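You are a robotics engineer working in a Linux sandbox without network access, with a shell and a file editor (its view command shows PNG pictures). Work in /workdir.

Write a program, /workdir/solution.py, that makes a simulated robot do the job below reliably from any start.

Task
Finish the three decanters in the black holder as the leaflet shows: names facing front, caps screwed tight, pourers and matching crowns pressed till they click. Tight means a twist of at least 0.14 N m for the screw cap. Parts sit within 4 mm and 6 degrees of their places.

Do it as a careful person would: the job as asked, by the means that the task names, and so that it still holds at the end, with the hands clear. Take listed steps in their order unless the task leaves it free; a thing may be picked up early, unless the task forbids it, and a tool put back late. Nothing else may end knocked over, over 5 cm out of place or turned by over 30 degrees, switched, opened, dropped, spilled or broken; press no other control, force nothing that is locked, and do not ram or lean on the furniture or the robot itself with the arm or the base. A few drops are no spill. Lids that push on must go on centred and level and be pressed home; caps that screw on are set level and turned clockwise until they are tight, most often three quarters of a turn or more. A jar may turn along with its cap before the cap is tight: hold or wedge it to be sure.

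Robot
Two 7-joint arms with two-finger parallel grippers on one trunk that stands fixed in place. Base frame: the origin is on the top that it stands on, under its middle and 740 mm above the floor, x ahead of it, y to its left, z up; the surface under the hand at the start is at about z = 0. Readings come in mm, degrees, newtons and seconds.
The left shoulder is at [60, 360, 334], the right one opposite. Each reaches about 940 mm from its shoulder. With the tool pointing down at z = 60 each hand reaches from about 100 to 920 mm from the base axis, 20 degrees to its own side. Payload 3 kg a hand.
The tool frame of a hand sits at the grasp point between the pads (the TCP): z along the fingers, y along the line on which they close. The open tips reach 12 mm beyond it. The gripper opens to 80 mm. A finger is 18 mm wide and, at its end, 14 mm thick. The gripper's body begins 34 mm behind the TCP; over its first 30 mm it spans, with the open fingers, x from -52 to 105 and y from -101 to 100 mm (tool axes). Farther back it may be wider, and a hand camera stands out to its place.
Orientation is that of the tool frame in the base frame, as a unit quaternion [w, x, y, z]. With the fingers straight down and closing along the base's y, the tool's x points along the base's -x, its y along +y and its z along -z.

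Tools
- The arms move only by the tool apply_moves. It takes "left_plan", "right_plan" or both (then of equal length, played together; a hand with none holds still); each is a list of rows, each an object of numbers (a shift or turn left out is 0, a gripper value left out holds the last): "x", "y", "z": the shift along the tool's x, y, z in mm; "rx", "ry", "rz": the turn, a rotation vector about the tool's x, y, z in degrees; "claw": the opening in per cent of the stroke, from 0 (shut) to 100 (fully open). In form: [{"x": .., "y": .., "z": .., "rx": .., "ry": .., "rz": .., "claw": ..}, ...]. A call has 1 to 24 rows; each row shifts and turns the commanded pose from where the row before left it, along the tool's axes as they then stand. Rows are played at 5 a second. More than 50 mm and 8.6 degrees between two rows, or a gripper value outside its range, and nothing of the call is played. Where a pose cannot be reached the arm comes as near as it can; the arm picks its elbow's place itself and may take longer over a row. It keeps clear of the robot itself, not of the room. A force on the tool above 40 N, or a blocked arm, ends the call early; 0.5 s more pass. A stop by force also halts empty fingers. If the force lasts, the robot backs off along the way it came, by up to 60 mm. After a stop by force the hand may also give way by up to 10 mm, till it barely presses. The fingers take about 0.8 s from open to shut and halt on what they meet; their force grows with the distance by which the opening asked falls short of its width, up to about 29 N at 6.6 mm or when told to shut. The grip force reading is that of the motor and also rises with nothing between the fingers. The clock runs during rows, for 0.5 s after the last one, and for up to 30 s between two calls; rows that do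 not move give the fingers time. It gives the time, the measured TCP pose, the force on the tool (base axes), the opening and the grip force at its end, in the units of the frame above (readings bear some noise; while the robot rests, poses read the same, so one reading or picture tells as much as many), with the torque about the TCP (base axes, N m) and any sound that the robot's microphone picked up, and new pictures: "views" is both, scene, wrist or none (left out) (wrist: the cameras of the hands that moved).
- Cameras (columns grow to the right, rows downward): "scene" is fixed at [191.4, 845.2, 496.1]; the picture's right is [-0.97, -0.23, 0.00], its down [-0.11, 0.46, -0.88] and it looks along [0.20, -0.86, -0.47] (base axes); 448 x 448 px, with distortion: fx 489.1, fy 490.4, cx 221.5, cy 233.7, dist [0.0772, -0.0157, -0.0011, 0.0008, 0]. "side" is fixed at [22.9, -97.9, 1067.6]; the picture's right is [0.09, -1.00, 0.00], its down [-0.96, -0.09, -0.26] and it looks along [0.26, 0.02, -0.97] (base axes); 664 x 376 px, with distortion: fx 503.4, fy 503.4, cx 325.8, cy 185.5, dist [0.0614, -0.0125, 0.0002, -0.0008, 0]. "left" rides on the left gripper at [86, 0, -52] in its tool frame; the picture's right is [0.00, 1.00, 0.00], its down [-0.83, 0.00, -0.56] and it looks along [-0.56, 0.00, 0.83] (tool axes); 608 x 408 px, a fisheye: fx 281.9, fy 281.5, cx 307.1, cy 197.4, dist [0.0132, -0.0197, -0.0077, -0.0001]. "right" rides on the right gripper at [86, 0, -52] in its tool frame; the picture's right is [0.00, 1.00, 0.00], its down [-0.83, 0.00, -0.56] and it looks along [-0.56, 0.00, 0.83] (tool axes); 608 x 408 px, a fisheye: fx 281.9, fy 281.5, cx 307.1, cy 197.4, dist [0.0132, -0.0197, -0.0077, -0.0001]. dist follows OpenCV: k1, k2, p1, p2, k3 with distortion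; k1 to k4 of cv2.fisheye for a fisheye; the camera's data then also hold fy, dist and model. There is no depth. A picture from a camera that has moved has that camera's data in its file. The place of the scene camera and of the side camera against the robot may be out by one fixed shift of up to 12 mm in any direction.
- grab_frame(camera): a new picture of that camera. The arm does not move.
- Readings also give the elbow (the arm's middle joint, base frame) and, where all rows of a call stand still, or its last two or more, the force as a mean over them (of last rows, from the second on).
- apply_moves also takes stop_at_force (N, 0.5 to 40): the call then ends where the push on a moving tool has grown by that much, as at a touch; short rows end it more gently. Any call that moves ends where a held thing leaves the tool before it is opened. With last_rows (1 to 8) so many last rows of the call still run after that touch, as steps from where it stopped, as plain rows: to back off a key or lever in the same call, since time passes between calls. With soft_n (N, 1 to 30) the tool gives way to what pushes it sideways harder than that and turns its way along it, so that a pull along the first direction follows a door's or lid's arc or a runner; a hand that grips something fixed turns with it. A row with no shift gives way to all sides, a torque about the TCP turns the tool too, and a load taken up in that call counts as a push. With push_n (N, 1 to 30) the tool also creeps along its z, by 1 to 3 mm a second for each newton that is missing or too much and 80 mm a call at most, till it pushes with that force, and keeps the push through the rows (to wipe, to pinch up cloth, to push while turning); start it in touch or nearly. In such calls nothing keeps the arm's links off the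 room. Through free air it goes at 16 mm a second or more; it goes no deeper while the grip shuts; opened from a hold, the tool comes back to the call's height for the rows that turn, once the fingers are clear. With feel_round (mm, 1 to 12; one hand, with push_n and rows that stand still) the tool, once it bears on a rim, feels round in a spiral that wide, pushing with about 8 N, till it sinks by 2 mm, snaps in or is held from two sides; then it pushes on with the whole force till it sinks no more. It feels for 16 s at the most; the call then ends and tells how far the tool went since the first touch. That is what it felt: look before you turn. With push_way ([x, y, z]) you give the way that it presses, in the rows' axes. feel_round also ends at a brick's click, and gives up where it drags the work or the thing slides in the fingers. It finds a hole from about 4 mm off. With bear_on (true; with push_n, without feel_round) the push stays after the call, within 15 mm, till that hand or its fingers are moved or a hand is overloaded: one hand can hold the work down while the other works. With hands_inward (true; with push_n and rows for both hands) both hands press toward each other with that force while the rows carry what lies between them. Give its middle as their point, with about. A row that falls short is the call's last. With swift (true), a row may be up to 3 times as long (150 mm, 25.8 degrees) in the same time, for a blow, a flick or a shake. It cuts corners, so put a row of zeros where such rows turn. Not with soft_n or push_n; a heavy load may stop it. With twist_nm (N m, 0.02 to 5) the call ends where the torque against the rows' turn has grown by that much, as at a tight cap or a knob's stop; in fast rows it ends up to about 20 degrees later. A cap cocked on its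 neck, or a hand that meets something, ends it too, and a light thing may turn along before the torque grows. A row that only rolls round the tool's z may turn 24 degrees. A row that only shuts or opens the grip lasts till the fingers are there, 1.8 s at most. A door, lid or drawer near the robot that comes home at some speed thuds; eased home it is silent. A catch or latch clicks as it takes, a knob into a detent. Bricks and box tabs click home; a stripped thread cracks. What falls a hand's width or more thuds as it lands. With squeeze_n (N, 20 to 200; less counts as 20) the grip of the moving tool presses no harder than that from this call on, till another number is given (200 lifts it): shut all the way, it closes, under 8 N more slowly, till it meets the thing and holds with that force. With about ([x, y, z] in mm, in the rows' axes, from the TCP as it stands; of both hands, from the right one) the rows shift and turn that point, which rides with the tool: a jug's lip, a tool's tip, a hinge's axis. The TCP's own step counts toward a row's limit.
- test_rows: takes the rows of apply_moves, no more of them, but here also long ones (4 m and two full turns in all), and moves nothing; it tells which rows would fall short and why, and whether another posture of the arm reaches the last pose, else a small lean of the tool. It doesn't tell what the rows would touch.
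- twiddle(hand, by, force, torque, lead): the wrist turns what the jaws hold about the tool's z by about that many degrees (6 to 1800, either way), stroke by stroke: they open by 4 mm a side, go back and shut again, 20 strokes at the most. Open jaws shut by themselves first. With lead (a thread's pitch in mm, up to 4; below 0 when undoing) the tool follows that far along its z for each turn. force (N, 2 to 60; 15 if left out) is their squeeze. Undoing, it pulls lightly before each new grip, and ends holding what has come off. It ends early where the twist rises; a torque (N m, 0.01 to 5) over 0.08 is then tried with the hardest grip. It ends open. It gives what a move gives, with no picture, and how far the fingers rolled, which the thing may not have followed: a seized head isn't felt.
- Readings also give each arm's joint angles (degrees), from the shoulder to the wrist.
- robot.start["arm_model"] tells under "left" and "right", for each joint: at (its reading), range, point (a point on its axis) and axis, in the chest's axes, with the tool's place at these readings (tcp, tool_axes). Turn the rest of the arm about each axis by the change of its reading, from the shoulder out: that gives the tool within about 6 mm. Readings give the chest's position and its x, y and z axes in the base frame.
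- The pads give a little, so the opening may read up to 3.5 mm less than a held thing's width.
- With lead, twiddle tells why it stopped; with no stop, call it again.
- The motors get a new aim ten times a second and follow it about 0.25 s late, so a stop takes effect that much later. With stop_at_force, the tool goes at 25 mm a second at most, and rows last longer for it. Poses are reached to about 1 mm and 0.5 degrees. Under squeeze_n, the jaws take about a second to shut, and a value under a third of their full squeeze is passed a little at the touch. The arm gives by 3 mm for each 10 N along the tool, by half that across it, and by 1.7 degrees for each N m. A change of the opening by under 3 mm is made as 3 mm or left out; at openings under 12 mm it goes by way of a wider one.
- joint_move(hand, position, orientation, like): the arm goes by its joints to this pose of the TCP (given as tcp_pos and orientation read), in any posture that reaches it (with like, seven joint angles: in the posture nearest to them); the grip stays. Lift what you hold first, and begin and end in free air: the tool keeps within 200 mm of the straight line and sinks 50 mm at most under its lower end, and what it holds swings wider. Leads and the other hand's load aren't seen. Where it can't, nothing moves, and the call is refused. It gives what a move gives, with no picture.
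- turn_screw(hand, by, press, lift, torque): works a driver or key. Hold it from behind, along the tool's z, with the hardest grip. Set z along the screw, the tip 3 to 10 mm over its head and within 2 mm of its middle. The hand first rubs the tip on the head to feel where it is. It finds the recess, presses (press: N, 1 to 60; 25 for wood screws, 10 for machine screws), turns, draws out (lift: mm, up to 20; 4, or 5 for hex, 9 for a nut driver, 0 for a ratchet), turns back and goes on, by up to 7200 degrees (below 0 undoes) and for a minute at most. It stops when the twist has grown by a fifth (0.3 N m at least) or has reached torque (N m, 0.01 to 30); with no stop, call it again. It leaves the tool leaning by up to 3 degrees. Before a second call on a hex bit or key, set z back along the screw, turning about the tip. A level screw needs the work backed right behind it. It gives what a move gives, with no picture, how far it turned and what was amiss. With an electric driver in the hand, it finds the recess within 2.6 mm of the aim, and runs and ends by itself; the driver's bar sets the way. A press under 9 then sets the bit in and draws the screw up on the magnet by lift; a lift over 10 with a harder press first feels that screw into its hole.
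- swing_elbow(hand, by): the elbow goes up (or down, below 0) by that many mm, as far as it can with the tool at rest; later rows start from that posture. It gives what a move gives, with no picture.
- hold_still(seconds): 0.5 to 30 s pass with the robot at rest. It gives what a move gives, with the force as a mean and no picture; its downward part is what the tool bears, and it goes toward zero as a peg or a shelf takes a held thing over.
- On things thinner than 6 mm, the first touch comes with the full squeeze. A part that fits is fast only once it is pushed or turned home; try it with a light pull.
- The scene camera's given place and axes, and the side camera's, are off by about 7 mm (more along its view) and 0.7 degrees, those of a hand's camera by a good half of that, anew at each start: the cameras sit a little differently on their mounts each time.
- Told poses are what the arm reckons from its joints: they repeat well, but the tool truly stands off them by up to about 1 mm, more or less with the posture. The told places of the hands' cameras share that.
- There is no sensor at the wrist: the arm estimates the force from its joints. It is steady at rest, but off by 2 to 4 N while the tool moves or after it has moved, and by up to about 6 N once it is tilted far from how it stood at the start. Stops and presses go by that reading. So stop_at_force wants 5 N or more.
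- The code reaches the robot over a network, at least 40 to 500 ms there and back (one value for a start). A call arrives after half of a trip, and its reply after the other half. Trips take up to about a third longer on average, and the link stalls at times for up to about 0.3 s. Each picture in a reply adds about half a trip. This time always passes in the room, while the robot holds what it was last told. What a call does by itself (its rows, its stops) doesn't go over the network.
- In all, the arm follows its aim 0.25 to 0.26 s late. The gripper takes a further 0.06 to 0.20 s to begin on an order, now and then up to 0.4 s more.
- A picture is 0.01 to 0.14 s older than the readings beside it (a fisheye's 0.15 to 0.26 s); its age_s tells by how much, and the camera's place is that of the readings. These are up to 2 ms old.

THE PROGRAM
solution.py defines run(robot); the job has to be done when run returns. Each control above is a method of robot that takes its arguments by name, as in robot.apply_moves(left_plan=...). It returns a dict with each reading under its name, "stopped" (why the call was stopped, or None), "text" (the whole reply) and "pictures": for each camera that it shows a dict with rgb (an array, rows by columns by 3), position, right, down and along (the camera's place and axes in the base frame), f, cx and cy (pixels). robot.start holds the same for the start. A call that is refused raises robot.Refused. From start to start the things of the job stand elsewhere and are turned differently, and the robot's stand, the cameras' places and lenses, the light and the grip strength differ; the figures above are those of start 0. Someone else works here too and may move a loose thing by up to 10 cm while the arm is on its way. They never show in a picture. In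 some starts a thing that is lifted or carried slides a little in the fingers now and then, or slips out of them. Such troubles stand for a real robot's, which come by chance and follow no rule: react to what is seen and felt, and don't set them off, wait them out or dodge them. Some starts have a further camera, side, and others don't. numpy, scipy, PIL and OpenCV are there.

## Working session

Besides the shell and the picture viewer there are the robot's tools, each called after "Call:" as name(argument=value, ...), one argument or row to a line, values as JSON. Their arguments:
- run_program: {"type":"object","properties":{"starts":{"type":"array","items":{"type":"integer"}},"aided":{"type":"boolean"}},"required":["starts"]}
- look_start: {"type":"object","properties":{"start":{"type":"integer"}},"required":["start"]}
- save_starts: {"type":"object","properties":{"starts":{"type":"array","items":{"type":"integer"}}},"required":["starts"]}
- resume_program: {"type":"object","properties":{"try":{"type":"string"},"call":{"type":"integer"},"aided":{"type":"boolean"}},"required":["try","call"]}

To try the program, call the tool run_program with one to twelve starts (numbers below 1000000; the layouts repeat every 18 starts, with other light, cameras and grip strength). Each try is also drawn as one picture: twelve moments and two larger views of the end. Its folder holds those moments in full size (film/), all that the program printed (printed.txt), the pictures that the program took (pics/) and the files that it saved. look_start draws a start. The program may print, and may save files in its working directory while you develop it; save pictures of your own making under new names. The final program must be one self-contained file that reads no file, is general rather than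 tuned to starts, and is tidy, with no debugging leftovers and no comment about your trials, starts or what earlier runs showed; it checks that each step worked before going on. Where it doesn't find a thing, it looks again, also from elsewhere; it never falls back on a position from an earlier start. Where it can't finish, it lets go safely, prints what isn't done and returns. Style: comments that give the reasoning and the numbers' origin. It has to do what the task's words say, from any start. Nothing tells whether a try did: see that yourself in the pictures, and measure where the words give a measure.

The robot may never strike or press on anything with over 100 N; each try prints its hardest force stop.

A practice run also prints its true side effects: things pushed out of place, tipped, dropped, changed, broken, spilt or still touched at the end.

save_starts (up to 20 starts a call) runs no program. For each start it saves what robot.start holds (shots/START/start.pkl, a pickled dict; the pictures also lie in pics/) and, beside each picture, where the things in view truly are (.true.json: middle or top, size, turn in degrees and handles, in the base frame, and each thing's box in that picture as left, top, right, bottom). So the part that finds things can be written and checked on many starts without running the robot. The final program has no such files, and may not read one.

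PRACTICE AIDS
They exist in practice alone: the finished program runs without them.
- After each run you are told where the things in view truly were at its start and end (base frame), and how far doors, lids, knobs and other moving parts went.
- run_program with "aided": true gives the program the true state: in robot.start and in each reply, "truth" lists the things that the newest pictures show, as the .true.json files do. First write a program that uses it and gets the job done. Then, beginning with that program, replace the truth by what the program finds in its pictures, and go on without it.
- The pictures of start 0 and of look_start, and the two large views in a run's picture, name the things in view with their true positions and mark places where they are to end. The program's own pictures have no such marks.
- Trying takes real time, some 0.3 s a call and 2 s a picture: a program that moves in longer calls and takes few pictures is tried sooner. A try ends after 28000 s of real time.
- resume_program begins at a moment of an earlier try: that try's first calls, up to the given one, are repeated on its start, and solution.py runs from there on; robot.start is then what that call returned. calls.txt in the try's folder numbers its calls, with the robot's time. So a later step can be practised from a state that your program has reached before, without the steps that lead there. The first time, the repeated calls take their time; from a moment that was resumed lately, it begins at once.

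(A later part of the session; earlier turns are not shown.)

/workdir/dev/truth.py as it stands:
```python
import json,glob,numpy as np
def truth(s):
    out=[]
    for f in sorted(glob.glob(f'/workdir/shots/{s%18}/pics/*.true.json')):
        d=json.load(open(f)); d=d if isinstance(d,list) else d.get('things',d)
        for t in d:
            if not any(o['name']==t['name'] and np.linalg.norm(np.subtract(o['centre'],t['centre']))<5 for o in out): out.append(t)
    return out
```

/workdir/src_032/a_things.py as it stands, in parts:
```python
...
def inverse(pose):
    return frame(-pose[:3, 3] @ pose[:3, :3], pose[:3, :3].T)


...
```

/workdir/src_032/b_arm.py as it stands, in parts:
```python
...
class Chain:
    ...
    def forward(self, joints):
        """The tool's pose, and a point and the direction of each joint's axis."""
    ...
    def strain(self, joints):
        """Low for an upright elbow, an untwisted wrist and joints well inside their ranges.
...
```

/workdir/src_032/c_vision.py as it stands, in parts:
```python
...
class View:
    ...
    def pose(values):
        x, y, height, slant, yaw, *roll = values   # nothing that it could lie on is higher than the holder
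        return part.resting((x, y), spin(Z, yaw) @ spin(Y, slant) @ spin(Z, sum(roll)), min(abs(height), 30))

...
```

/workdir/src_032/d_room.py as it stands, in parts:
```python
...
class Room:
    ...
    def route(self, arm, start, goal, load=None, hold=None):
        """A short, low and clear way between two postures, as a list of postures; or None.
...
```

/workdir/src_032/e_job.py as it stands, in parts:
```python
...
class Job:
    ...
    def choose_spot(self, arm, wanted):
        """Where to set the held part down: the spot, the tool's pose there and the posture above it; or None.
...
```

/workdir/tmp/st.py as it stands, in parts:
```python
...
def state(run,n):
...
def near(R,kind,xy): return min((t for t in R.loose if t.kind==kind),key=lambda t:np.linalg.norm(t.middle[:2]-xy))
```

```bash
cd /workdir && sed -n 272,315p src/e_job.py; grep -n "DROP\|SETBACK\|^pick\|^put down\|cheapest" runs/032_start76/log.txt | head -120
```

```text
            raise Setback(f'the {part} did not come up')
        return arm

    def put_down(self, arm, wanted=None):
        """Set the held part on a free spot of the table, on its foot if the hand can turn it so far."""
        room, part = self.room, arm.held
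        below = raised(arm.pose, -carried(part.pose, part.corners)[:, 2].min())   # the last resort
        spot, tool, above = self.choose_spot(arm, wanted) or (None, below, arm.joints)
        self.spots[spot] += 1
        dbg(f'put down {part} at {tool[:3, 3].round()} yaw {heading(-tool[:3, 0]):.0f} lean {np.degrees(np.arcsin(-tool[2, 0])):.0f} tilt {tilt(tool @ arm.hold):.0f}')  #DBG
        room.travel(arm, above)
        tips = carried(tool, finger_skin(arm.width))[:, 2].min()   # they are not to touch the table
        if arm.glide(raised(tool, 12), step=15, stop_at_force=TOUCH + 3):
            arm.glide(raised(tool, max(-3, 1 - tips)), step=2, stop_at_force=TOUCH)
        dbg(f'touched {arm.pose[2, 3] - tool[2, 3]:.1f}', part)  #DBG
        arm.glide(raised(arm.pose, 1))
        arm.held = None
        arm.jaws(min(arm.opening + 8, 80))
        arm.glide(raised(arm.pose, HOVER), step=15)
        room.examine(part)

    def fetch(self, kind, colour):
        """Pick up a part for a step. One that has fallen is first stood up, one that is hemmed in is freed."""
        room = self.room
        for _ in range(TRIES):
            part = wanted = self.next_part(kind, colour)
            part.tried += 1
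            if kind == 'decanter' and part.named < 1 and not part.fallen:
                room.read_name(part, room.look_round(part.middle, (0, 90, 180, 270), part=part))
            grip = self.choose_grip(part, colour)
            if grip and not part.fallen:
                return self.pick(part, *grip)
            near = [other for other in room.loose if other is not part and apart(other.pose, part.pose) < ELBOW_ROOM]
            near.sort(key=lambda other: apart(other.pose, wanted.pose))
            while not grip:
                if not near:
                    room.lose(wanted)   # it is looked for anew, in case it was seen wrongly
                    raise Setback(f'no hand gets at the {kind}')
                part = near.pop(0)
                grip = self.choose_grip(part)
            self.put_down(self.pick(part, *grip), wanted)
        raise Setback(f'the {kind} does not stand up')

    # ---- putting on
55:   cheapest 0.94
56:pick green decanter right yaw -100 lean -10 tilt 0 opening 56 | at [310.9, 347.2, 68.0] yaw 50.6 true [312.0, 347.0, 68.0] yaw -39.0 tilt 0
117:   cheapest 0.00
118:pick blue decanter right yaw 20 lean -0 tilt 0 opening 56 | at [384.2, 235.2, 68.0] yaw 94.3 true [385.0, 235.0, 68.0] yaw 3.0 tilt 0
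149:   cheapest 0.99
150:pick red decanter right yaw -115 lean -15 tilt 0 opening 56 | at [475.1, 348.9, 68.0] yaw 19.6 true [476.0, 349.0, 68.0] yaw -70.0 tilt 0
184:   cheapest 0.31
185:pick collar left yaw -35 lean -0 tilt 0 opening 62 | at [495.9, 270.9, 6.0] true [496.0, 271.0, 6.0] yaw -127.0 tilt 0
220:   cheapest 0.31
221:pick collar right yaw -30 lean -0 tilt 0 opening 62 | at [451.6, 178.6, 6.0] true [452.0, 179.0, 6.0] yaw -171.0 tilt 0
257:   cheapest 1.46
258:pick collar right yaw 180 lean 15 tilt 0 opening 62 | at [379.3, 69.7, 6.0] true [379.0, 69.0, 6.0] yaw -177.0 tilt 0
290:   cheapest 0.31
291:pick pourer left yaw -40 lean -0 tilt 0 opening 42 | at [244.8, -215.2, 15.1] true [245.0, -215.0, 15.0] yaw -90.0 tilt 0
328:   cheapest 0.95
329:pick pourer left yaw -30 lean -15 tilt 0 opening 42 | at [244.8, -270.2, 15.1] true [245.0, -270.0, 15.0] yaw -90.0 tilt 0
363:   cheapest 3.80
364:pick pourer left yaw -10 lean -25 tilt 0 opening 42 | at [244.7, -325.2, 15.1] true [245.0, -325.0, 15.0] yaw -90.0 tilt 0
398:   cheapest 0.01
399:pick cap left yaw 125 lean -0 tilt 0 opening 52 | at [337.2, -167.3, 17.6] true [337.0, -167.0, 18.0] yaw -97.0 tilt 0
435:   cheapest 0.72
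436:pick cap left yaw 165 lean -10 tilt 0 opening 52 | at [375.6, -292.2, 17.6] true [376.0, -292.0, 18.0] yaw -95.0 tilt 0
450:DROP cap from [ 383. -237.  105.]
453:SETBACK the cap has slipped out of the fingers | at [382.9, -237.1, 105.3] true [367.0, -373.0, 18.0] yaw -96.0 tilt 0
473:   cheapest 3.96
474:pick cap left yaw 140 lean -20 tilt 0 opening 52 | at [366.7, -373.2, 17.6] true [367.0, -373.0, 18.0] yaw -96.0 tilt 0
487:DROP cap from [ 413. -275.  113.]
490:SETBACK the cap has slipped out of the fingers | at [412.8, -275.2, 112.7] true [329.0, -276.0, 17.0] yaw 125.0 tilt 90
520:   cheapest 13.72
521:pick cap right yaw 36 lean 12 tilt 91 opening 48 | at [328.9, -275.6, 16.8] true [329.0, -276.0, 17.0] yaw 125.0 tilt 90
540:   cheapest 8.19
541:put down cap at [426. 328.  27.] yaw -60 lean -57 tilt 22
542:SETBACK joint_move was refused: it found no way there; nothing moved
544:   cheapest 8.41
545:put down cap at [292. 374.  27.] yaw -30 lean -57 tilt 22
546:SETBACK joint_move was refused: it found no way there; nothing moved
548:   cheapest 8.49
549:put down cap at [426. 373.  27.] yaw -60 lean -57 tilt 22
550:SETBACK joint_move was refused: it found no way there; nothing moved
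552:   cheapest 8.55
553:put down cap at [381. 373.  27.] yaw -60 lean -57 tilt 22
554:SETBACK joint_move was refused: it found no way there; nothing moved
556:   cheapest 9.10
557:put down cap at [ 517. -389.   27.] yaw 30 lean -57 tilt 22
558:SETBACK joint_move was refused: it found no way there; nothing moved
560:   cheapest 9.40
561:put down cap at [ 517. -301.   27.] yaw -30 lean -57 tilt 22
562:SETBACK joint_move was refused: it found no way there; nothing moved
564:   cheapest 9.66
565:put down cap at [382. 329.  27.] yaw -30 lean -57 tilt 22
566:SETBACK joint_move was refused: it found no way there; nothing moved
568:   cheapest 10.06
569:put down cap at [382. 284.  27.] yaw -30 lean -57 tilt 22
572:SETBACK the right arm met something on its way
574:   cheapest 10.07
575:put down cap at [470. 373.  27.] yaw -90 lean -54 tilt 25
576:SETBACK joint_move was refused: it found no way there; nothing moved
578:   cheapest 10.10
579:put down cap at [381. 418.  27.] yaw -60 lean -57 tilt 22
582:SETBACK the right arm met something on its way
584:   cheapest 10.19
585:put down cap at [426. 328.  27.] yaw -60 lean -57 tilt 22
586:SETBACK joint_move was refused: it found no way there; nothing moved
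588:   cheapest 10.40
589:put down cap at [292. 374.  27.] yaw -30 lean -57 tilt 22
590:SETBACK joint_move was refused: it found no way there; nothing moved
592:   cheapest 10.49
593:put down cap at [426. 373.  27.] yaw -60 lean -57 tilt 22
594:SETBACK joint_move was refused: it found no way there; nothing moved
596:   cheapest 10.55
597:put down cap at [381. 373.  27.] yaw -60 lean -57 tilt 22
599:SETBACK joint_move was refused: it found no way there; nothing moved
600:   cheapest 10.61
601:put down cap at [382. -29.  27.] yaw 30 lean -57 tilt 22
602:SETBACK joint_move was refused: it found no way there; nothing moved
603:   cheapest 10.66
604:put down cap at [382.  16.  27.] yaw 30 lean -54 tilt 25
606:SETBACK joint_move was refused: it found no way there; nothing moved
607:   cheapest 10.47
608:put down cap at [382.  61.  27.] yaw 30 lean -57 tilt 22
610:SETBACK joint_move was refused: it found no way there; nothing moved
611:   cheapest 10.55
612:put down cap at [382. 239.  27.] yaw -30 lean -57 tilt 22
613:SETBACK joint_move was refused: it found no way there; nothing moved
614:   cheapest 10.65
615:put down cap at [382. 106.  27.] yaw 30 lean -54 tilt 25
617:SETBACK joint_move was refused: it found no way there; nothing moved
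618:   cheapest 10.52
619:put down cap at [337. 374.  27.] yaw -30 lean -57 tilt 22
620:SETBACK joint_move was refused: it found no way there; nothing moved
621:   cheapest 10.61
622:put down cap at [337. 329.  27.] yaw -30 lean -54 tilt 25
623:SETBACK joint_move was refused: it found no way there; nothing moved
624:   cheapest 10.65
625:put down cap at [382. 329.  27.] yaw -30 lean -57 tilt 22
627:SETBACK joint_move was refused: it found no way there; nothing moved
628:   cheapest 10.41
629:put down cap at [290. 463.  27.] yaw -90 lean -54 tilt 25
630:SETBACK joint_move was refused: it found no way there; nothing moved
631:   cheapest 10.42
632:put down cap at [203. 330.  27.] yaw -0 lean -57 tilt 22
633:SETBACK joint_move was refused: it found no way there; nothing moved
634:   cheapest 10.67
635:put down cap at [470. 373.  27.] yaw -90 lean -54 tilt 25
636:SETBACK joint_move was refused: it found no way there; nothing moved
637:   cheapest 10.69
638:put down cap at [382. 284.  27.] yaw -30 lean -57 tilt 22
639:SETBACK joint_move was refused: it found no way there; nothing moved
640:   cheapest 10.73
641:put down cap at [381. 418.  27.] yaw -60 lean -57 tilt 22
642:SETBACK joint_move was refused: it found no way there; nothing moved
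643:   cheapest 10.75
644:put down cap at [382. 149.  27.] yaw -30 lean -57 tilt 22
646:SETBACK joint_move was refused: it found no way there; nothing moved
```

```bash
cd /workdir && grep -n "DROP\|SETBACK\|^pick\|^put down\|cheapest" runs/032_start81/log.txt | tail -70 | cut -c1-220
```

```text
55:   cheapest 0.81
56:pick green decanter right yaw 25 lean -10 tilt 0 opening 56 | at [306.7, 311.6, 68.0] yaw 142.9 true [307.0, 311.0, 68.0] yaw -127.0 tilt 0
91:   cheapest 2.03
92:pick blue decanter right yaw 160 lean 20 tilt 0 opening 56 | at [225.4, 334.7, 68.0] yaw 86.6 true [226.0, 334.0, 68.0] yaw 176.0 tilt 0
131:   cheapest 3.27
132:pick red decanter left yaw -35 lean -25 tilt 0 opening 56 | at [472.6, 418.1, 68.0] yaw 2.3 true [472.0, 418.0, 68.0] yaw -88.0 tilt 0
165:   cheapest 8.12
166:pick collar right yaw -0 lean -25 tilt 0 opening 62 | at [53.7, 151.0, 6.0] true [54.0, 151.0, 6.0] yaw 153.0 tilt 0
201:   cheapest 0.10
202:pick collar right yaw 40 lean -5 tilt 0 opening 62 | at [436.7, 76.0, 6.0] true [437.0, 76.0, 6.0] yaw 104.0 tilt 0
234:   cheapest 4.22
235:pick collar right yaw 5 lean -0 tilt 0 opening 62 | at [198.5, -53.8, 6.0] true [199.0, -54.0, 6.0] yaw 36.0 tilt 0
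272:   cheapest 0.31
273:pick pourer left yaw -40 lean -0 tilt 0 opening 42 | at [244.8, -214.8, 15.1] true [245.0, -215.0, 15.0] yaw -90.0 tilt 0
309:   cheapest 0.96
310:pick pourer left yaw -30 lean -15 tilt 0 opening 42 | at [244.7, -269.8, 15.1] true [245.0, -270.0, 15.0] yaw -90.0 tilt 0
324:DROP pourer from [ 251. -246.  105.]
327:SETBACK the pourer has slipped out of the fingers | at [250.7, -245.9, 104.9] true [186.0, -228.0, 12.0] yaw -120.0 tilt 90
352:   cheapest 3.81
353:pick pourer left yaw -10 lean -25 tilt 0 opening 42 | at [244.7, -324.8, 15.1] true [245.0, -325.0, 15.0] yaw -90.0 tilt 0
388:   cheapest 12.49
389:pick pourer left yaw 151 lean 28 tilt 95 opening 39 | at [186.4, -227.7, 12.9] true [186.0, -228.0, 12.0] yaw -120.0 tilt 90
391:SETBACK joint_move was refused: it found no way there; nothing moved
393:   cheapest 21.99
394:pick pourer right yaw 151 lean 28 tilt 95 opening 39 | at [186.4, -227.7, 12.9] true [186.0, -228.0, 12.0] yaw -120.0 tilt 90
400:SETBACK joint_move was refused: it found no way there; nothing moved
402:   cheapest 24.10
403:pick pourer left yaw -29 lean -32 tilt 95 opening 39 | at [186.4, -227.7, 12.9] true [186.0, -228.0, 12.0] yaw -120.0 tilt 90
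407:SETBACK joint_move was refused: it found no way there; nothing moved
408:   cheapest 24.76
409:pick pourer left yaw -29 lean -24 tilt 95 opening 39 | at [186.4, -227.7, 12.9] true [186.0, -228.0, 12.0] yaw -120.0 tilt 90
410:SETBACK joint_move was refused: it found no way there; nothing moved
411:   cheapest 26.05
412:pick pourer left yaw 151 lean 20 tilt 95 opening 39 | at [186.4, -227.7, 12.9] true [186.0, -228.0, 12.0] yaw -120.0 tilt 90
414:SETBACK joint_move was refused: it found no way there; nothing moved
415:   cheapest 27.15
416:pick pourer left yaw -29 lean -16 tilt 95 opening 39 | at [186.4, -227.7, 12.9] true [186.0, -228.0, 12.0] yaw -120.0 tilt 90
418:SETBACK joint_move was refused: it found no way there; nothing moved
420:   cheapest 27.19
421:pick pourer left yaw -29 lean -40 tilt 95 opening 39 | at [186.4, -227.7, 12.9] true [186.0, -228.0, 12.0] yaw -120.0 tilt 90
429:SETBACK the hand does not get down to the pourer
431:   cheapest 30.08
432:pick pourer left yaw 151 lean 12 tilt 95 opening 39 | at [186.3, -228.2, 12.9] true [186.0, -228.0, 12.0] yaw -120.0 tilt 90
437:SETBACK joint_move was refused: it found no way there; nothing moved
439:   cheapest 30.77
440:pick pourer left yaw 61 lean -36 tilt 95 opening 42 | at [186.3, -228.2, 12.9] true [186.0, -228.0, 12.0] yaw -120.0 tilt 90
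454:   cheapest 23.24
455:put down pourer at [472. 505.  19.] yaw 120 lean -0 tilt 94
459:SETBACK the pourer has slipped out of the fingers | at [469.5, 509.6, 227.4] true [474.0, 514.0, 15.0] yaw -154.0 tilt 130
```

```bash
cd /workdir && sed -n 518,572p runs/032_start76/log.txt | cut -c1-330; echo; sed -n 386,470p runs/032_start81/log.txt | cut -c1-330
```

```text
   . view 67 real 1040 s
examined cap in 4 views: tilt 91 az -144 like 0.9657181652986018 | at [328.9, -275.6, 16.8] true [329.0, -276.0, 17.0] yaw 125.0 tilt 90
   cheapest 13.72
pick cap right yaw 36 lean 12 tilt 91 opening 48 | at [328.9, -275.6, 16.8] true [329.0, -276.0, 17.0] yaw 125.0 tilt 90
   . #448 752 l joint   at [558.0, 15.7, 515.2] j [39, -4, -4, 103, -1, 61, 12] F [-0.7, 2.5, -0.4] T [-0.21, -0.12, -0.22] w 51.7  {'LIKE': [34.0, -4.0, 1.0, 103.0, -0.0, 62.0, 12.0]}
   . #449 753 l joint   at [439.7, 359.3, 783.9] j [0, -37, 0, 100, 0, 77, 0] F [-1.0, 1.6, -1.6] T [-0.04, -0.28, -0.36] w 51.7  
   . #450 756 r joint   at [525.9, -216.0, 662.6] j [2, -34, 6, 122, 38, 49, -30] F [-4.5, 0.5, 0.7] T [0.25, -0.13, -0.36] w 61.9  
   . #451 757 r joint   at [545.5, -220.6, 477.8] j [3, -30, 14, 144, 77, 20, -62] F [-2.7, 0.3, 0.9] T [0.05, -0.02, -0.12] w 61.9  
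   . #452 759 r joint   at [411.3, -339.1, 250.0] j [3, -28, 23, 167, 112, -7, -87] F [-1.8, -1.0, 0.5] T [0.18, 0.05, 0.1] w 61.9  {'LIKE': [3.0, -28.0, 22.0, 166.0, 116.0, -7.0, -92.0]}
   . #453 761 r joint   at [384.0, -278.7, 185.4] j [42, -20, -13, 167, 111, -5, -95] F [-2.1, 1.1, 1.4] T [0.15, -0.15, 0.09] w 61.9  {'LIKE': [45.0, -20.0, -17.0, 166.0, 114.0, -6.0, -99.0]}
   . #454 763 r joint   at [341.1, -261.0, 115.0] j [82, -12, -50, 167, 108, -4, -102] F [-2.2, 0.9, 1.7] T [-0.18, -0.15, 0.08] w 61.9  {'LIKE': [87.0, -12.0, -57.0, 166.0, 112.0, -5.0, -106.0]}
   . #455 765 r joint   at [326.2, -277.5, 85.4] j [123, -3, -89, 167, 105, -3, -108] F [-2.3, 1.0, 1.2] T [0.01, -0.13, -0.01] w 61.9  {'LIKE': [130.0, -5.0, -96.0, 166.0, 110.0, -4.0, -113.0]}
   . #456 766 r apply 1x{claw:np.float64(60.3)}  at [326.2, -277.5, 85.3] j [123, -3, -89, 167, 105, -3, -108] F [-2.3, 1.1, 0.9] T [-0.02, -0.13, 0.0] w 47.8  
   . view 68 real 1070 s
refit by [-1.8 -1.3  0. ] like 1.0 | at [327.1, -276.8, 16.8] true [329.0, -276.0, 17.0] yaw 125.0 tilt 90
   . #459 769 r apply 2x{x:4.7,z:16.9} {'stop_at_force': 9} at [324.5, -278.6, 50.6] j [107, 24, -67, 167, 114, 22, -105] F [-3.3, 1.4, 1.5] T [0.03, -0.54, 0.05] w 47.8  
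   . #460 770 r apply 1x{x:3.8,y:-0.1,z:17.5} {'stop_at_force': 9} at [324.9, -278.7, 32.8] j [103, 31, -61, 165, 119, 28, -107] F [-1.9, 0.0, 0.9] T [0.31, -0.26, 0.07] w 47.8  
   . #461 771 r apply 1x{x:2.7,y:0.1,z:11.8} {'stop_at_force': 9} at [324.0, -279.0, 21.0] j [101, 34, -58, 164, 122, 30, -108] F [-2.8, 0.3, 0.9] T [0.29, -0.33, 0.21] w 47.8  
came down: off [-0.51 -0.25  0.29]
   . #462 773 r apply 1x{claw:0.0}  at [324.3, -278.7, 20.8] j [101, 34, -58, 164, 122, 30, -108] F [-2.9, 0.1, 0.8] T [0.29, -0.3, 0.2] w 31.7  
   . #463 774 r apply 3x{x:-1.5,z:-7.2}  at [324.2, -279.2, 43.3] j [106, 27, -64, 166, 116, 25, -106] F [-2.7, 0.0, -0.1] T [0.11, -0.22, 0.03] w 31.7  
   . #464 775 r apply 1x{x:-5.2,z:-24.5}  at [324.0, -278.6, 67.5] j [113, 17, -74, 168, 109, 16, -103] F [-2.9, 1.1, 0.2] T [0.14, -0.19, -0.19] w 31.7  
   cheapest 8.19
put down cap at [426. 328.  27.] yaw -60 lean -57 tilt 22
SETBACK joint_move was refused: it found no way there; nothing moved
   . #465 782 r apply 4x{x:-2.1,y:0.1,z:-9.7}  at [324.3, -279.1, 108.0] j [108, -16, -77, 164, 116, -16, -124] F [-3.0, 2.4, -0.6] T [-0.01, -0.22, -0.05] w 31.7  
   cheapest 8.41
put down cap at [292. 374.  27.] yaw -30 lean -57 tilt 22
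SETBACK joint_move was refused: it found no way there; nothing moved
   . #466 787 r apply 5x{x:-1.7,y:-0.1,z:-7.9}  at [324.6, -278.4, 144.2] j [98, -24, -67, 162, 124, -26, -136] F [-4.1, 1.5, -0.6] T [-0.03, -0.37, 0.09] w 31.7 stopped in row 5 (right hand): the arm was blocked (forearm on something outside); the commanded pose is now the measured one {'the right forearm leant on somethi': '',
   cheapest 8.49
put down cap at [426. 373.  27.] yaw -60 lean -57 tilt 22
SETBACK joint_move was refused: it found no way there; nothing moved
   . #467 791 r apply 4x{x:-2.1,y:-0.1,z:-9.8}  at [324.4, -278.2, 145.3] j [98, -24, -66, 162, 124, -27, -136] F [-3.8, 0.6, -1.4] T [0.06, -0.49, 0.03] w 31.7 stopped in row 2 (right hand): the arm was blocked (forearm on something outside); the commanded pose is now the measured one {'the right forearm leant on somethi': '', 
   cheapest 8.55
put down cap at [381. 373.  27.] yaw -60 lean -57 tilt 22
SETBACK joint_move was refused: it found no way there; nothing moved
   . #468 796 r apply 4x{x:-2.1,y:-0.1,z:-9.8}  at [324.2, -278.2, 146.4] j [98, -24, -66, 162, 124, -27, -136] F [-3.4, 0.2, -1.7] T [0.06, -0.49, -0.01] w 31.7 stopped in row 2 (right hand): the arm was blocked (forearm on something outside); the commanded pose is now the measured one {'the right forearm leant on somethi': '',
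   cheapest 9.10
put down cap at [ 517. -389.   27.] yaw 30 lean -57 tilt 22
SETBACK joint_move was refused: it found no way there; nothing moved
   . #469 800 r apply 4x{x:-2.0,y:-0.2,z:-9.8}  at [324.0, -278.5, 147.4] j [98, -24, -66, 162, 124, -27, -136] F [-3.4, -0.4, -1.7] T [0.08, -0.6, 0.0] w 31.7 stopped in row 2 (right hand): the arm was blocked (forearm on something outside); the commanded pose is now the measured one {'the right forearm leant on somethi': '', '
   cheapest 9.40
put down cap at [ 517. -301.   27.] yaw -30 lean -57 tilt 22
SETBACK joint_move was refused: it found no way there; nothing moved
   . #470 806 r apply 4x{x:-2.0,y:-0.2,z:-9.8}  at [323.8, -278.5, 148.5] j [97, -24, -66, 162, 124, -28, -136] F [-3.6, -0.3, -1.8] T [0.07, -0.56, -0.01] w 31.7 stopped in row 2 (right hand): the arm was blocked (forearm on something outside); the commanded pose is now the measured one {'the right forearm leant on somethi': ''
   cheapest 9.66
put down cap at [382. 329.  27.] yaw -30 lean -57 tilt 22
SETBACK joint_move was refused: it found no way there; nothing moved
   . #471 812 r apply 4x{x:-2.0,y:-0.3,z:-9.8}  at [323.7, -278.3, 149.1] j [97, -25, -65, 162, 124, -28, -136] F [-3.5, -0.1, -1.6] T [0.07, -0.47, 0.01] w 31.7 stopped in row 2 (right hand): the arm was blocked (forearm on something outside); the commanded pose is now the measured one {'the right forearm leant on somethi': '',
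   cheapest 10.06
put down cap at [382. 284.  27.] yaw -30 lean -57 tilt 22
   . #472 819 r joint   at [323.9, -279.2, 152.1] j [96, -24, -64, 161, 126, -28, -138] F [-2.7, 0.2, -1.1] T [0.13, -0.46, 0.0] w 31.7 stopped (right hand): the arm was blocked; the commanded pose is now the measured one {'the right forearm leant on somethi': '', 'hardest press of base, trunk or ar': '87 N', 'LIKE': [80.0, -22.
   . #473 820 r joint   at [324.0, -278.9, 150.0] j [95, -23, -64, 161, 128, -27, -140] F [-2.8, 0.7, 0.4] T [0.11, -0.42, 0.11] w 31.7  {'the right forearm leant on somethi': '', 'hardest press of base, trunk or ar': '87 N', 'LIKE': [97.0, -25.0, -65.0, 162.0, 124.0, -28.0, -136.0]}
SETBACK the right arm met something on its way

   . view 53 real 790 s
mounted pourer like 1.0 | at [294.7, 169.4, 145.1] true [294.0, 170.0, 145.0] yaw -150.0 tilt 0
   cheapest 12.49
pick pourer left yaw 151 lean 28 tilt 95 opening 39 | at [186.4, -227.7, 12.9] true [186.0, -228.0, 12.0] yaw -120.0 tilt 90
   . #334 568 l joint   at [292.0, -43.7, 193.6] j [53, 10, 7, 125, 0, 68, -82] F [-0.7, -1.6, 1.9] T [0.17, -0.18, -0.02] w 42.2  
SETBACK joint_move was refused: it found no way there; nothing moved
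   . #335 569 l apply 4x{x:0.4,y:-3.9,z:-9.1,rz:0.1}  at [291.9, -43.9, 234.0] j [52, 6, 8, 124, 0, 73, -82] F [-1.1, -1.2, -0.6] T [0.12, -0.18, -0.06] w 42.2  
   cheapest 21.99
pick pourer right yaw 151 lean 28 tilt 95 opening 39 | at [186.4, -227.7, 12.9] true [186.0, -228.0, 12.0] yaw -120.0 tilt 90
   . #336 574 l joint   at [496.6, 106.6, 510.5] j [28, -16, 2, 112, 0, 75, -40] F [0.1, -2.1, -2.8] T [0.17, -0.13, -0.04] w 42.2  
   . #337 576 l joint   at [439.7, 360.8, 785.1] j [0, -37, 0, 99, 0, 77, 0] F [0.3, -0.1, -1.0] T [0.24, -0.12, -0.18] w 42.2  
   . #338 578 r joint   at [598.5, -393.0, 650.2] j [-1, -23, 3, 114, -37, 50, 3] F [1.2, 1.6, 1.9] T [0.05, 0.23, -0.32] w 62.2  
   . #339 580 r joint   at [662.5, -302.5, 433.2] j [0, -9, 6, 128, -76, 23, 6] F [2.1, 0.7, 2.6] T [0.06, 0.42, -0.18] w 62.2  
   . #340 582 r joint   at [507.1, -199.8, 172.1] j [1, 6, 8, 142, -112, -3, 7] F [1.4, -0.6, 1.0] T [0.16, 0.3, -0.02] w 62.2  
SETBACK joint_move was refused: it found no way there; nothing moved
   . #341 584 r apply 4x{x:0.8,y:-5.0,z:-8.5}  at [506.8, -200.0, 212.3] j [6, -4, 3, 154, -60, -4, -44] F [1.3, 0.5, 0.2] T [0.28, 0.04, -0.29] w 62.2  
   cheapest 24.10
pick pourer left yaw -29 lean -32 tilt 95 opening 39 | at [186.4, -227.7, 12.9] true [186.0, -228.0, 12.0] yaw -120.0 tilt 90
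   . #342 591 r joint   at [616.2, -342.2, 522.5] j [3, -20, 1, 127, -30, 37, -22] F [1.9, 1.0, -0.1] T [-0.04, 0.31, -0.31] w 62.2  
   . #343 593 r joint   at [440.8, -360.5, 784.3] j [0, -37, 0, 100, 0, 77, 0] F [0.3, 0.5, 0.9] T [0.14, 0.16, -0.24] w 62.2  
   . #344 595 l joint   at [534.4, -18.3, 468.3] j [26, 3, 12, 96, 5, 73, 19] F [1.9, 1.2, -1.4] T [0.1, 0.21, -0.09] w 42.2  
SETBACK joint_move was refused: it found no way there; nothing moved
   cheapest 24.76
pick pourer left yaw -29 lean -24 tilt 95 opening 39 | at [186.4, -227.7, 12.9] true [186.0, -228.0, 12.0] yaw -120.0 tilt 90
SETBACK joint_move was refused: it found no way there; nothing moved
   cheapest 26.05
pick pourer left yaw 151 lean 20 tilt 95 opening 39 | at [186.4, -227.7, 12.9] true [186.0, -228.0, 12.0] yaw -120.0 tilt 90
   . #345 612 l joint   at [402.4, -176.8, 274.9] j [41, 21, 16, 100, 5, 64, -60] F [0.1, -0.1, 0.4] T [0.12, -0.02, 0.2] w 42.2  
SETBACK joint_move was refused: it found no way there; nothing moved
   cheapest 27.15
pick pourer left yaw -29 lean -16 tilt 95 opening 39 | at [186.4, -227.7, 12.9] true [186.0, -228.0, 12.0] yaw -120.0 tilt 90
   . #346 620 l joint   at [300.4, -220.9, 177.3] j [52, 28, 14, 102, 5, 57, -9] F [1.0, -0.5, -1.2] T [0.19, 0.1, 0.0] w 42.2  
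SETBACK joint_move was refused: it found no way there; nothing moved
   . #347 621 l apply 4x{x:1.0,y:-2.1,z:-9.6}  at [300.3, -220.8, 216.5] j [52, 25, 15, 101, 6, 62, -9] F [0.5, -1.0, -2.1] T [0.21, 0.16, 0.0] w 42.2  
   cheapest 27.19
pick pourer left yaw -29 lean -40 tilt 95 opening 39 | at [186.4, -227.7, 12.9] true [186.0, -228.0, 12.0] yaw -120.0 tilt 90
   . #348 633 l joint   at [191.1, -230.2, 86.7] j [55, 48, 19, 86, 12, 78, 37] F [-0.6, -1.8, 2.6] T [0.1, -0.3, 0.23] w 42.2  
   . #349 634 l apply 1x{claw:np.float64(48.7)}  at [191.1, -230.1, 86.4] j [55, 48, 19, 86, 12, 78, 37] F [-0.9, -1.7, 2.5] T [0.09, -0.32, 0.23] w 39.1  
   . view 54 real 890 s
refit by [-0.1 -0.4  0. ] like 0.9814814814814815 | at [186.3, -228.2, 12.9] true [186.0, -228.0, 12.0] yaw -120.0 tilt 90
   . #352 637 l apply 2x{x:-11.3,y:-0.2,z:13.4} {'stop_at_force': 9} at [191.4, -230.9, 51.0] j [55, 52, 19, 85, 11, 76, 36] F [0.5, -1.3, 2.4] T [0.03, -0.18, 0.15] w 39.1  
   . #353 640 l apply 1x{x:-11.2,y:-0.1,z:13.8} {'stop_at_force': 9} at [191.5, -230.7, 33.1] j [20, 99, 83, 80, -60, 95, 71] F [-1.2, 0.7, 3.3] T [-0.08, -0.24, 0.26] w 39.1  
   . #354 641 l apply 1x{x:-7.5,y:-0.2,z:9.2} {'stop_at_force': 9} at [191.4, -230.6, 33.3] j [20, 99, 83, 80, -59, 95, 71] F [-1.3, 0.7, 3.2] T [-0.06, -0.23, 0.26] w 39.1  {'left hand out of reach, approached': "row 1 (row 1: the arm would meet the robot's body; short by 12.0 mm and 0.0 degrees)"}
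SETBACK the hand does not get down to the pourer
   . #355 643 l apply 4x{x:6.4,z:-7.7}  at [190.5, -230.6, 73.3] j [20, 90, 80, 82, -51, 92, 71] F [-1.5, -0.3, 0.2] T [0.0, -0.26, 0.05] w 39.1  
   cheapest 30.08
pick pourer left yaw 151 lean 12 tilt 95 opening 39 | at [186.3, -228.2, 12.9] true [186.0, -228.0, 12.0] yaw -120.0 tilt 90
   . #356 656 l joint   at [244.8, -230.8, 130.8] j [22, 74, 69, 78, -33, 93, 61] F [-2.4, -1.2, 2.2] T [0.13, -0.53, -0.03] w 39.1  
   . #357 659 l joint   at [186.3, -223.8, 96.6] j [37, 58, 48, 86, -20, 82, -7] F [-0.4, 0.1, 1.1] T [-0.01, -0.25, 0.0] w 39.1  
   . #358 661 l joint   at [198.9, -221.3, 114.2] j [49, 42, 29, 94, -9, 72, -73] F [-2.1, -1.0, 0.3] T [0.04, -0.27, 0.03] w 39.1  
   . #359 664 l joint   at [244.9, -230.6, 200.0] j [62, 26, 10, 102, 4, 62, -140] F [0.4, -1.0, -0.8] T [0.18, -0.05, -0.12] w 39.1  
SETBACK joint_move was refused: it found no way there; nothing moved
   . #360 665 l apply 5x{x:-1.6,y:0.1,z:-7.8}  at [245.2, -231.4, 239.7] j [61, 23, 11, 100, 4, 66, -140] F [0.1, 0.7, -0.6] T [0.07, 0.07, -0.07] w 39.1  
   cheapest 30.77
pick pourer left yaw 61 lean -36 tilt 95 opening 42 | at [186.3, -228.2, 12.9] true [186.0, -228.0, 12.0] yaw -120.0 tilt 90
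   . #361 680 l joint   at [216.7, -249.2, 152.9] j [49, 30, 25, 110, 10, 44, -60] F [0.6, 1.6, 2.2] T [-0.01, 0.06, 0.1] w 39.1  
   . #362 683 l joint   at [195.6, -246.9, 101.9] j [39, 35, 36, 120, 19, 21, 19] F [0.9, -1.1, 0.1] T [0.34, 0.02, 0.09] w 39.1  
   . #363 686 l joint   at [186.5, -228.4, 86.3] j [29, 42, 49, 129, 29, -2, 95] F [0.8, -0.2, 0.1] T [0.2, -0.03, -0.04] w 39.1  
   . #364 687 l apply 1x{claw:np.float64(52.8)}  at [186.4, -228.4, 86.3] j [29, 42, 49, 129, 29, -2, 95] F [0.9, -0.2, 0.2] T [0.22, -0.03, -0.05] w 42.2  
   . view 55 real 967 s
refit by [ 0.2 -0.   0. ] like 0.9827586206896551 | at [186.6, -228.2, 12.9] true [186.0, -228.0, 12.0] yaw -120.0 tilt 90
   . #367 690 l apply 2x{x:-10.3,y:-0.1,z:14.1} {'stop_at_force': 9} at [186.7, -227.8, 51.2] j [30, 48, 47, 127, 28, -5, 92] F [0.8, -0.4, 0.6] T [0.17, 0.11, 0.11] w 42.2  
   . #368 692 l apply 1x{x:-10.1,y:-0.1,z:14.7} {'stop_at_force': 9} at [186.8, -228.5, 32.9] j [31, 51, 46, 126, 27, -6, 91] F [1.7, -0.4, 1.2] T [0.2, 0.09, 0.17] w 42.2  
   . #369 693 l apply 1x{x:-6.9,y:0.2,z:9.4} {'stop_at_force': 9} at [185.9, -228.2, 21.7] j [31, 52, 46, 125, 27, -7, 90] F [0.7, 0.1, -1.0] T [0.07, 0.14, 0.16] w 42.2  
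came down: off [-0.67  0.01  0.32]
   . #370 694 l apply 1x{claw:0.0}  at [185.8, -228.1, 21.6] j [31, 52, 46, 125, 27, -7, 90] F [0.9, 0.2, -1.0] T [0.08, 0.13, 0.14] w 25.8  
   . #371 696 l apply 3x{x:4.3,z:-5.9}  at [186.5, -228.4, 43.5] j [30, 49, 47, 126, 28, -6, 92] F [0.5, -0.2, -1.2] T [0.08, 0.19, -0.11] w 25.8  
   . #372 696 l apply 1x{x:14.7,z:-20.2}  at [186.5, -228.3, 68.8] j [30, 44, 48, 128, 30, -3, 93] F [1.8, 0.1, -1.2] T [0.13, 0.24, -0.05] w 25.8  
   cheapest 23.24
put down pourer at [472. 505.  19.] yaw 120 lean -0 tilt 94
   . #373 708 l joint   at [186.5, -228.4, 178.9] j [24, 26, 54, 131, 35, 10, 98] F [0.6, -0.3, -1.6] T [0.06, 0.22, -0.25] w 25.8  
   . #374 710 l joint   at [507.1, 92.9, 175.3] j [6, 8, 23, 138, 19, 27, 98] F [1.2, -1.3, -1.4] T [0.13, 0.01, 0.03] w 25.8  {'LIKE': [2.0, 8.0, 28.0, 139.0, 18.0, 27.0, 99.0]}
   . #375 713 l joint   at [471.6, 504.6, 234.3] j [-18, -11, -2, 147, -1, 44, 101] F [-0.2, -0.2, -0.9] T [0.24, -0.04, 0.01] w 0.0 stopped (left hand): the held thing left the tool; the commanded pose is now the measured one {'heard': 'thud'}
SETBACK the pourer has slipped out of the fingers | at [469.5, 509.6, 227.4] true [474.0, 514.0, 15.0] yaw -154.0 tilt 130
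   . #376 714 l apply 1x{claw:np.float64(52.8)}  at [472.3, 505.8, 234.3] j [-18, -11, -2, 146, -1, 44, 101] F [0.5, -0.8, 0.1] T [0.2, 0.05, 0.0] w 42.2  
   . #377 717 l joint   at [546.8, 444.5, 512.1] j [-9, -24, -1, 123, 0, 61, 50] F [0.8, -0.9, -2.8] T [0.15, -0.08, -0.33] w 42.2  
   . #378 719 l joint   at [439.8, 360.3, 784.8] j [0, -37, 0, 99, 0, 77, 0] F [0.2, 0.1, -2.7] T [0.13, -0.03, -0.42] w 42.2  
```

```bash
cd /workdir && ls runs/032_start76 | head -20; ls runs/032_start76/film; tail -5 runs/032_start76/calls.txt; grep -c . runs/032_start76/calls.txt
```

```text
calls.txt
film
film.png
log.txt
pics
printed.txt
solution.py
v001.pkl
v002.pkl
v003.pkl
v004.pkl
v005.pkl
v006.pkl
v007.pkl
v008.pkl
v009.pkl
v010.pkl
v011.pkl
v012.pkl
v013.pkl
00_0s.png
01_36s.png
02_62s.png
03_128s.png
04_163s.png
05_229s.png
06_285s.png
07_393s.png
08_487s.png
09_752s.png
10_888s.png
11_988s.png
483 888.1 s joint_move
484 902.4 s joint_move
485 921.2 s joint_move
486 945.2 s joint_move
487 987.8 s joint_move
487
```

```bash
cd /workdir && cat tmp/st.py; cat tmp/stuck.py | head -50; cat dev/off.py | head -60; grep -c "joint_move was refused" runs/03[0-2]*/log.txt runs/028*/log.txt | grep -v ":0"
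```

```text
# rebuild a Job from a saved view
exec(open('tmp/cases.py').read())
import off; off.dbg=dbg=lambda *a: None
class Rob: Refused=Exception
def state(run,n):
    d=pickle.load(open(f'runs/{run}/v{n:03d}.pkl','rb')); s=int(run.split('start')[1])%18
    r=Rob(); r.start=pickle.load(open(f'shots/{s}/start.pkl','rb')); J=Job(r); R=J.room; R.unknown=[]
    for k,c,p in d['things']:
        t=Thing(k,c,p)
        if k in ('holder','rack','leaflet'): setattr(R,k,t)
        else: R.loose.append(t)
    R.walls=[fixture(*s,R.holder.pose) for s in SURROUNDINGS]
    for a in R.arms:
        a.joints=d['joints'] if a.side==d['side'] else a.rest; a.width=60; a.pose=a.chain.forward(a.joints)[0]
    return J,R
def viewno(run,pat,k=0):
    n=0
    for l in open(f'runs/{run}/log.txt'):
        m=re.match(r'   \. view (\d+)',l)
        if m: n=int(m[1])
        if re.match(pat,l):
            if k==0: return n
            k-=1
def near(R,kind,xy): return min((t for t in R.loose if t.kind==kind),key=lambda t:np.linalg.norm(t.middle[:2]-xy))
exec(open('tmp/st.py').read())
for run,kind,xy in (('029_start44','pourer',(327,-331)),('029_start3','pourer',(323,4)),('029_start11','pourer',(362,-96)),('029_start28','collar',(463,9))):
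    n=viewno(run,'SETBACK no hand')
    J,R=state(run,n)
    p=near(R,kind,xy); t=time.time()
    g=J.choose_grip(p)
    print(run,n,p.middle.round(),round(tilt(p.pose)),g and (g[0].side,heading(-g[3][:3,0])),round(time.time()-t,1))
    for o in R.loose:
        if o is not p and apart(o.pose,p.pose)<150 and o.pose[2,3]<5: print('   ',o,o.middle.round(),bool(J.choose_grip(o)))
    print([ (str(o),o.middle.round().tolist()) for o in R.loose if o.kind==kind])
# offline harness: loads the source without the debug hooks
import pickle,glob,sys,time,re
sys.path.insert(0,'/workdir/dev')
from truth import truth
from vu import mont
for f in sorted(glob.glob('/workdir/src/[a-y]_*.py')): exec(compile(open(f).read(),f,'exec'))
class FA: pass
def load(run,idx=None,mounts=False):
    arms={s:FA() for s in ('left','right')}
    for s,a in arms.items(): a.mount=None; a.side=s
    V=[]
    for f in sorted(glob.glob(f'/workdir/runs/{run}/v*.pkl')):
        if idx and int(f[-7:-4]) not in idx: continue
        d=pickle.load(open(f,'rb')); a=arms[d['side']]; a.pose=d['pose']; a.width=d['width']
        if a.mount is None:
            pc=d['pic']; a.mount=inverse(a.pose)@frame(pc['position'],np.c_[pc['right'],pc['down'],pc['along']])
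        if mounts is True: a.mount=d['mount']
        elif mounts: a.mount=mounts[d['side']]
        v=View(d['pic'],a); v.truth=d['truth']; v.n=int(f[-7:-4]); v.d=d; V.append(v)
    return arms,V
def six(T): return np.r_[T[:3,3],turn_vector(T[:3,:3])].round(2).tolist()
def drawfit(thing,k=0,scale=3,pad=12):
    view,pts,e,n=thing.found[k]
    if not len(e): return np.zeros((10,10,3),np.uint8)
    p=view.project(carried(thing.pose,pts)); o=view.outline(thing)[1]
    al=np.vstack([e,o]); lo=np.maximum(al.min(0).astype(int)-pad,0); hi=al.max(0).astype(int)+pad
    im=cv2.resize(view.raw[lo[1]:hi[1],lo[0]:hi[0]],None,fx=scale,fy=scale,interpolation=cv2.INTER_CUBIC)
    for q in o: cv2.circle(im,tuple(((q-lo+.5)*scale).astype(int)),0,(255,255,255))
    for a,b,nn in zip(e,p,n):
        x=(a-b)@nn; cv2.line(im,tuple(((b-lo+.5)*scale).astype(int)),tuple(((b+nn*x*3-lo+.5)*scale).astype(int)),(255,0,255) if abs(x)>.7 else (0,255,255))
    return im[::-1,::-1]
runs/030_start28/log.txt:1
runs/030_start52/log.txt:2
runs/032_start76/log.txt:26
runs/032_start81/log.txt:7
```

View /workdir/runs/032_start76/film/10_888s.png

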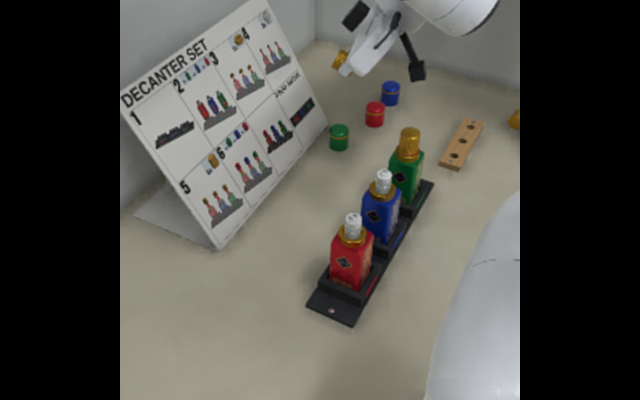

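```bash
cd /workdir && cat > tmp/r76.py <<'E'
exec(open('tmp/st.py').read())
np.set_printoptions(suppress=True,linewidth=200)
J,R=state('032_start76',68)
arm=R.arms[1]
print(arm.chain.range)
cap=near(R,'cap',(329,-276)); R.loose.remove(cap)
j=np.array([101, 34, -58, 164, 122, 30, -108.]); arm.pose=arm.chain.forward(j)[0]
arm.held=cap; arm.hold=inverse(arm.pose)@cap.pose; arm.opening=48; arm.width=31.7
for j in ([113, 17, -74, 168, 109, 16, -103],[64, -10, -24, 148, 107, -14, -86],[72, 3, -11, 137, 113, -23, -72],[82, 22, -15, 107, 139, -31, -92]):
    arm.joints=np.array(j,float); arm.pose=arm.chain.forward(arm.joints)[0]; cap.pose=arm.pose@arm.hold
    spot,tool,above=J.choose_spot(arm,None)
    print(j,spot,above.round(),arm.chain.strain(above))
    for w in R.route(arm,arm.joints,above,cap,arm.hold): print('    ',w.round(),arm.chain.forward(w)[0][:3,3].round())
E
python3 tmp/r76.py; cat tmp/cases.py | head -20
```

```text
[[-164.  164.]
 [ -99.   99.]
 [-164.  164.]
 [   6.  169.]
 [-164.  164.]
 [ -33.  179.]
 [-209.  119.]]
[113, 17, -74, 168, 109, 16, -103] (425, np.float64(329.94772099566296)) [19. 70. 51. 83. 15. 28. 85.] [0.60542518]
     [ 111.  -14.  -79.  165.  114.  -14. -122.] [ 326. -276.  103.]
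     [ 79.   8. -35. 138.  82.   4. -49.] [500. -40. 213.]
     [ 47.  29.  10. 112.  50.  21.  24.] [431. 206. 158.]
     [15. 50. 55. 86. 18. 38. 97.] [428. 327. 290.]
     [19. 70. 51. 83. 15. 28. 85.] [428. 327.  90.]
[64, -10, -24, 148, 107, -14, -86] (425, np.float64(329.94772099566296)) [19. 70. 51. 83. 15. 28. 85.] [0.60542518]
     [ 49.  17.   1. 126.  76.   0. -29.] [517.  52. 204.]
     [ 34.  43.  26. 104.  45.  14.  28.] [439. 236.  92.]
     [19. 70. 51. 83. 15. 28. 85.] [428. 327.  90.]
[72, 3, -11, 137, 113, -23, -72] (425, np.float64(329.94772099566296)) [19. 70. 51. 83. 15. 28. 85.] [0.60542518]
     [ 69.  15.  -5. 117. 128. -29. -86.] [418.  60. 250.]
     [ 53.  33.  14. 105.  90. -10. -29.] [451. 209. 168.]
     [36. 52. 32. 94. 52.  9. 28.] [418. 308.  97.]
     [19. 70. 51. 83. 15. 28. 85.] [428. 327.  90.]
[82, 22, -15, 107, 139, -31, -92] (425, np.float64(329.94772099566296)) [19. 70. 51. 83. 15. 28. 85.] [0.60542518]
     [ 61.  37.   7. 100.  97. -11. -32.] [441. 235. 165.]
     [39. 51. 29. 92. 56.  9. 28.] [415. 319. 101.]
     [18. 66. 52. 85. 14. 29. 88.] [428. 327. 125.]
     [19. 70. 51. 83. 15. 28. 85.] [428. 327.  90.]
import re,sys; sys.path.insert(0,'dev')
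from off import *
def cases(runs=('019_start11','019_start12')):
    out=[]
    for run in runs:
        vs=[]
        for l in open(f'/workdir/runs/{run}/log.txt'):
            m=re.match(r'   \. view (\d+)',l)
            if m: vs.append(int(m[1]))
            m=re.match(r'examined (.*) in (\d+) views: tilt (\d+).*true (\[.*\]) yaw (\S+) tilt (\d+)',l)
            if m and int(m[2]):
                w=m[1].split(); kind=w[-1]; col=w[0] if len(w)>1 else {'pourer':'pale'}.get(kind,'gold')
                out.append(dict(run=run,kind=kind,col=col,views=vs[-int(m[2]):],got=int(m[3]),at=np.array(eval(m[4])),yaw=float(m[5]),tilt=int(m[6])))
    return out
def prep(c,off=(3,-2)):
    arms,V=load(c['run'],c['views'],True)
    others=[Thing(k,cc,p) for k,cc,p in V[0].d['things']]
    others=[o for o in others if o.kind!=c['kind'] or np.linalg.norm(o.middle[:2]-c['at'][:2])>30]
    return Thing(c['kind'],c['col'],frame([c['at'][0]+off[0],c['at'][1]+off[1],0])),V,others
def crop(v,part,img=None,draw=True,n=150):
```

```bash
cd /workdir && grep -B4 -A1 "joint_move was refused" runs/030_start28/log.txt runs/030_start52/log.txt | cut -c1-260; grep -l "joint_move was refused" runs/*/log.txt; grep -h "leant\|hardest press" runs/*/log.txt | wc -l; grep -l "leant\|hardest press" runs/*/log.txt
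```

```text
runs/030_start28/log.txt-   . view 70 real 733 s
runs/030_start28/log.txt-examined collar in 2 views: tilt 0 az 0 like 1.0 | at [171.1, -243.6, 6.0] true [171.0, -243.0, 6.0] yaw 61.0 tilt 0
runs/030_start28/log.txt-   cheapest 0.39
runs/030_start28/log.txt-pick collar left yaw -120 lean 5 tilt 0 opening 62 | at [171.1, -243.6, 6.0] true [171.0, -243.0, 6.0] yaw 61.0 tilt 0
runs/030_start28/log.txt:SETBACK joint_move was refused: it found no way there; nothing moved
runs/030_start28/log.txt-   . #431 741 l apply 4x{y:0.1,z:-9.9}  at [211.4, -202.8, 195.8] j [73, 16, 2, 119, -1, 45, -60] F [-0.9, -0.1, -0.2] T [-0.09, -0.07, 0.06] w 62.3  
--
runs/030_start52/log.txt-put down pourer at [423. 361.  15.] yaw -120 lean -36 tilt 64
runs/030_start52/log.txt-   . #515 979 r joint   at [197.9, -424.7, 101.0] j [-65, 13, 52, 160, 157, -30, 18] F [-1.5, -2.0, 1.0] T [0.17, -0.25, 0.09] w 22.3  
runs/030_start52/log.txt-   . #516 982 r joint   at [343.2, -453.2, 86.7] j [-34, 16, 39, 154, 116, -27, -30] F [-1.7, -2.0, -0.4] T [-0.04, -0.24, 0.07] w 22.3  
runs/030_start52/log.txt-   . #517 984 r joint   at [503.4, -319.7, 98.1] j [-3, 20, 26, 148, 76, -24, -79] F [1.5, -1.9, 0.7] T [0.17, 0.23, 0.18] w 22.3  
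runs/030_start52/log.txt:SETBACK joint_move was refused: it found no way there; nothing moved
runs/030_start52/log.txt-   . #518 986 r apply 4x{x:-3.3,y:-2.4,z:-9.1,rx:0.1,rz:0.1}  at [503.1, -319.4, 137.6] j [-3, 14, 27, 142, 104, -22, -106] F [-0.1, -0.8, -0.4] T [0.12, 0.04, 0.18] w 22.3  
runs/030_start52/log.txt-   cheapest 27.15
runs/030_start52/log.txt-put down pourer at [378. 361.  15.] yaw -120 lean -36 tilt 64
runs/030_start52/log.txt-   . #519 998 r joint   at [574.7, -154.9, 171.7] j [14, 17, 21, 137, 70, -17, -133] F [-0.4, -2.0, 0.3] T [0.23, -0.11, 0.2] w 22.3  
runs/030_start52/log.txt:SETBACK joint_move was refused: it found no way there; nothing moved
runs/030_start52/log.txt-   . #520 1000 r apply 5x{x:-1.0,y:-4.5,z:-6.7}  at [575.0, -154.7, 212.2] j [73, 12, -41, 141, 58, -4, -116] F [-0.2, -1.7, -1.5] T [0.1, -0.1, 0.19] w 22.3  
runs/019_start11/log.txt
runs/020_start11/log.txt
runs/020_start12/log.txt
runs/020_start28/log.txt
runs/027_start36/log.txt
runs/029_start44/log.txt
runs/030_start28/log.txt
runs/030_start52/log.txt
runs/032_start76/log.txt
runs/032_start81/log.txt
51
runs/019_start11/log.txt
runs/021_start9/log.txt
runs/032_start76/log.txt
```

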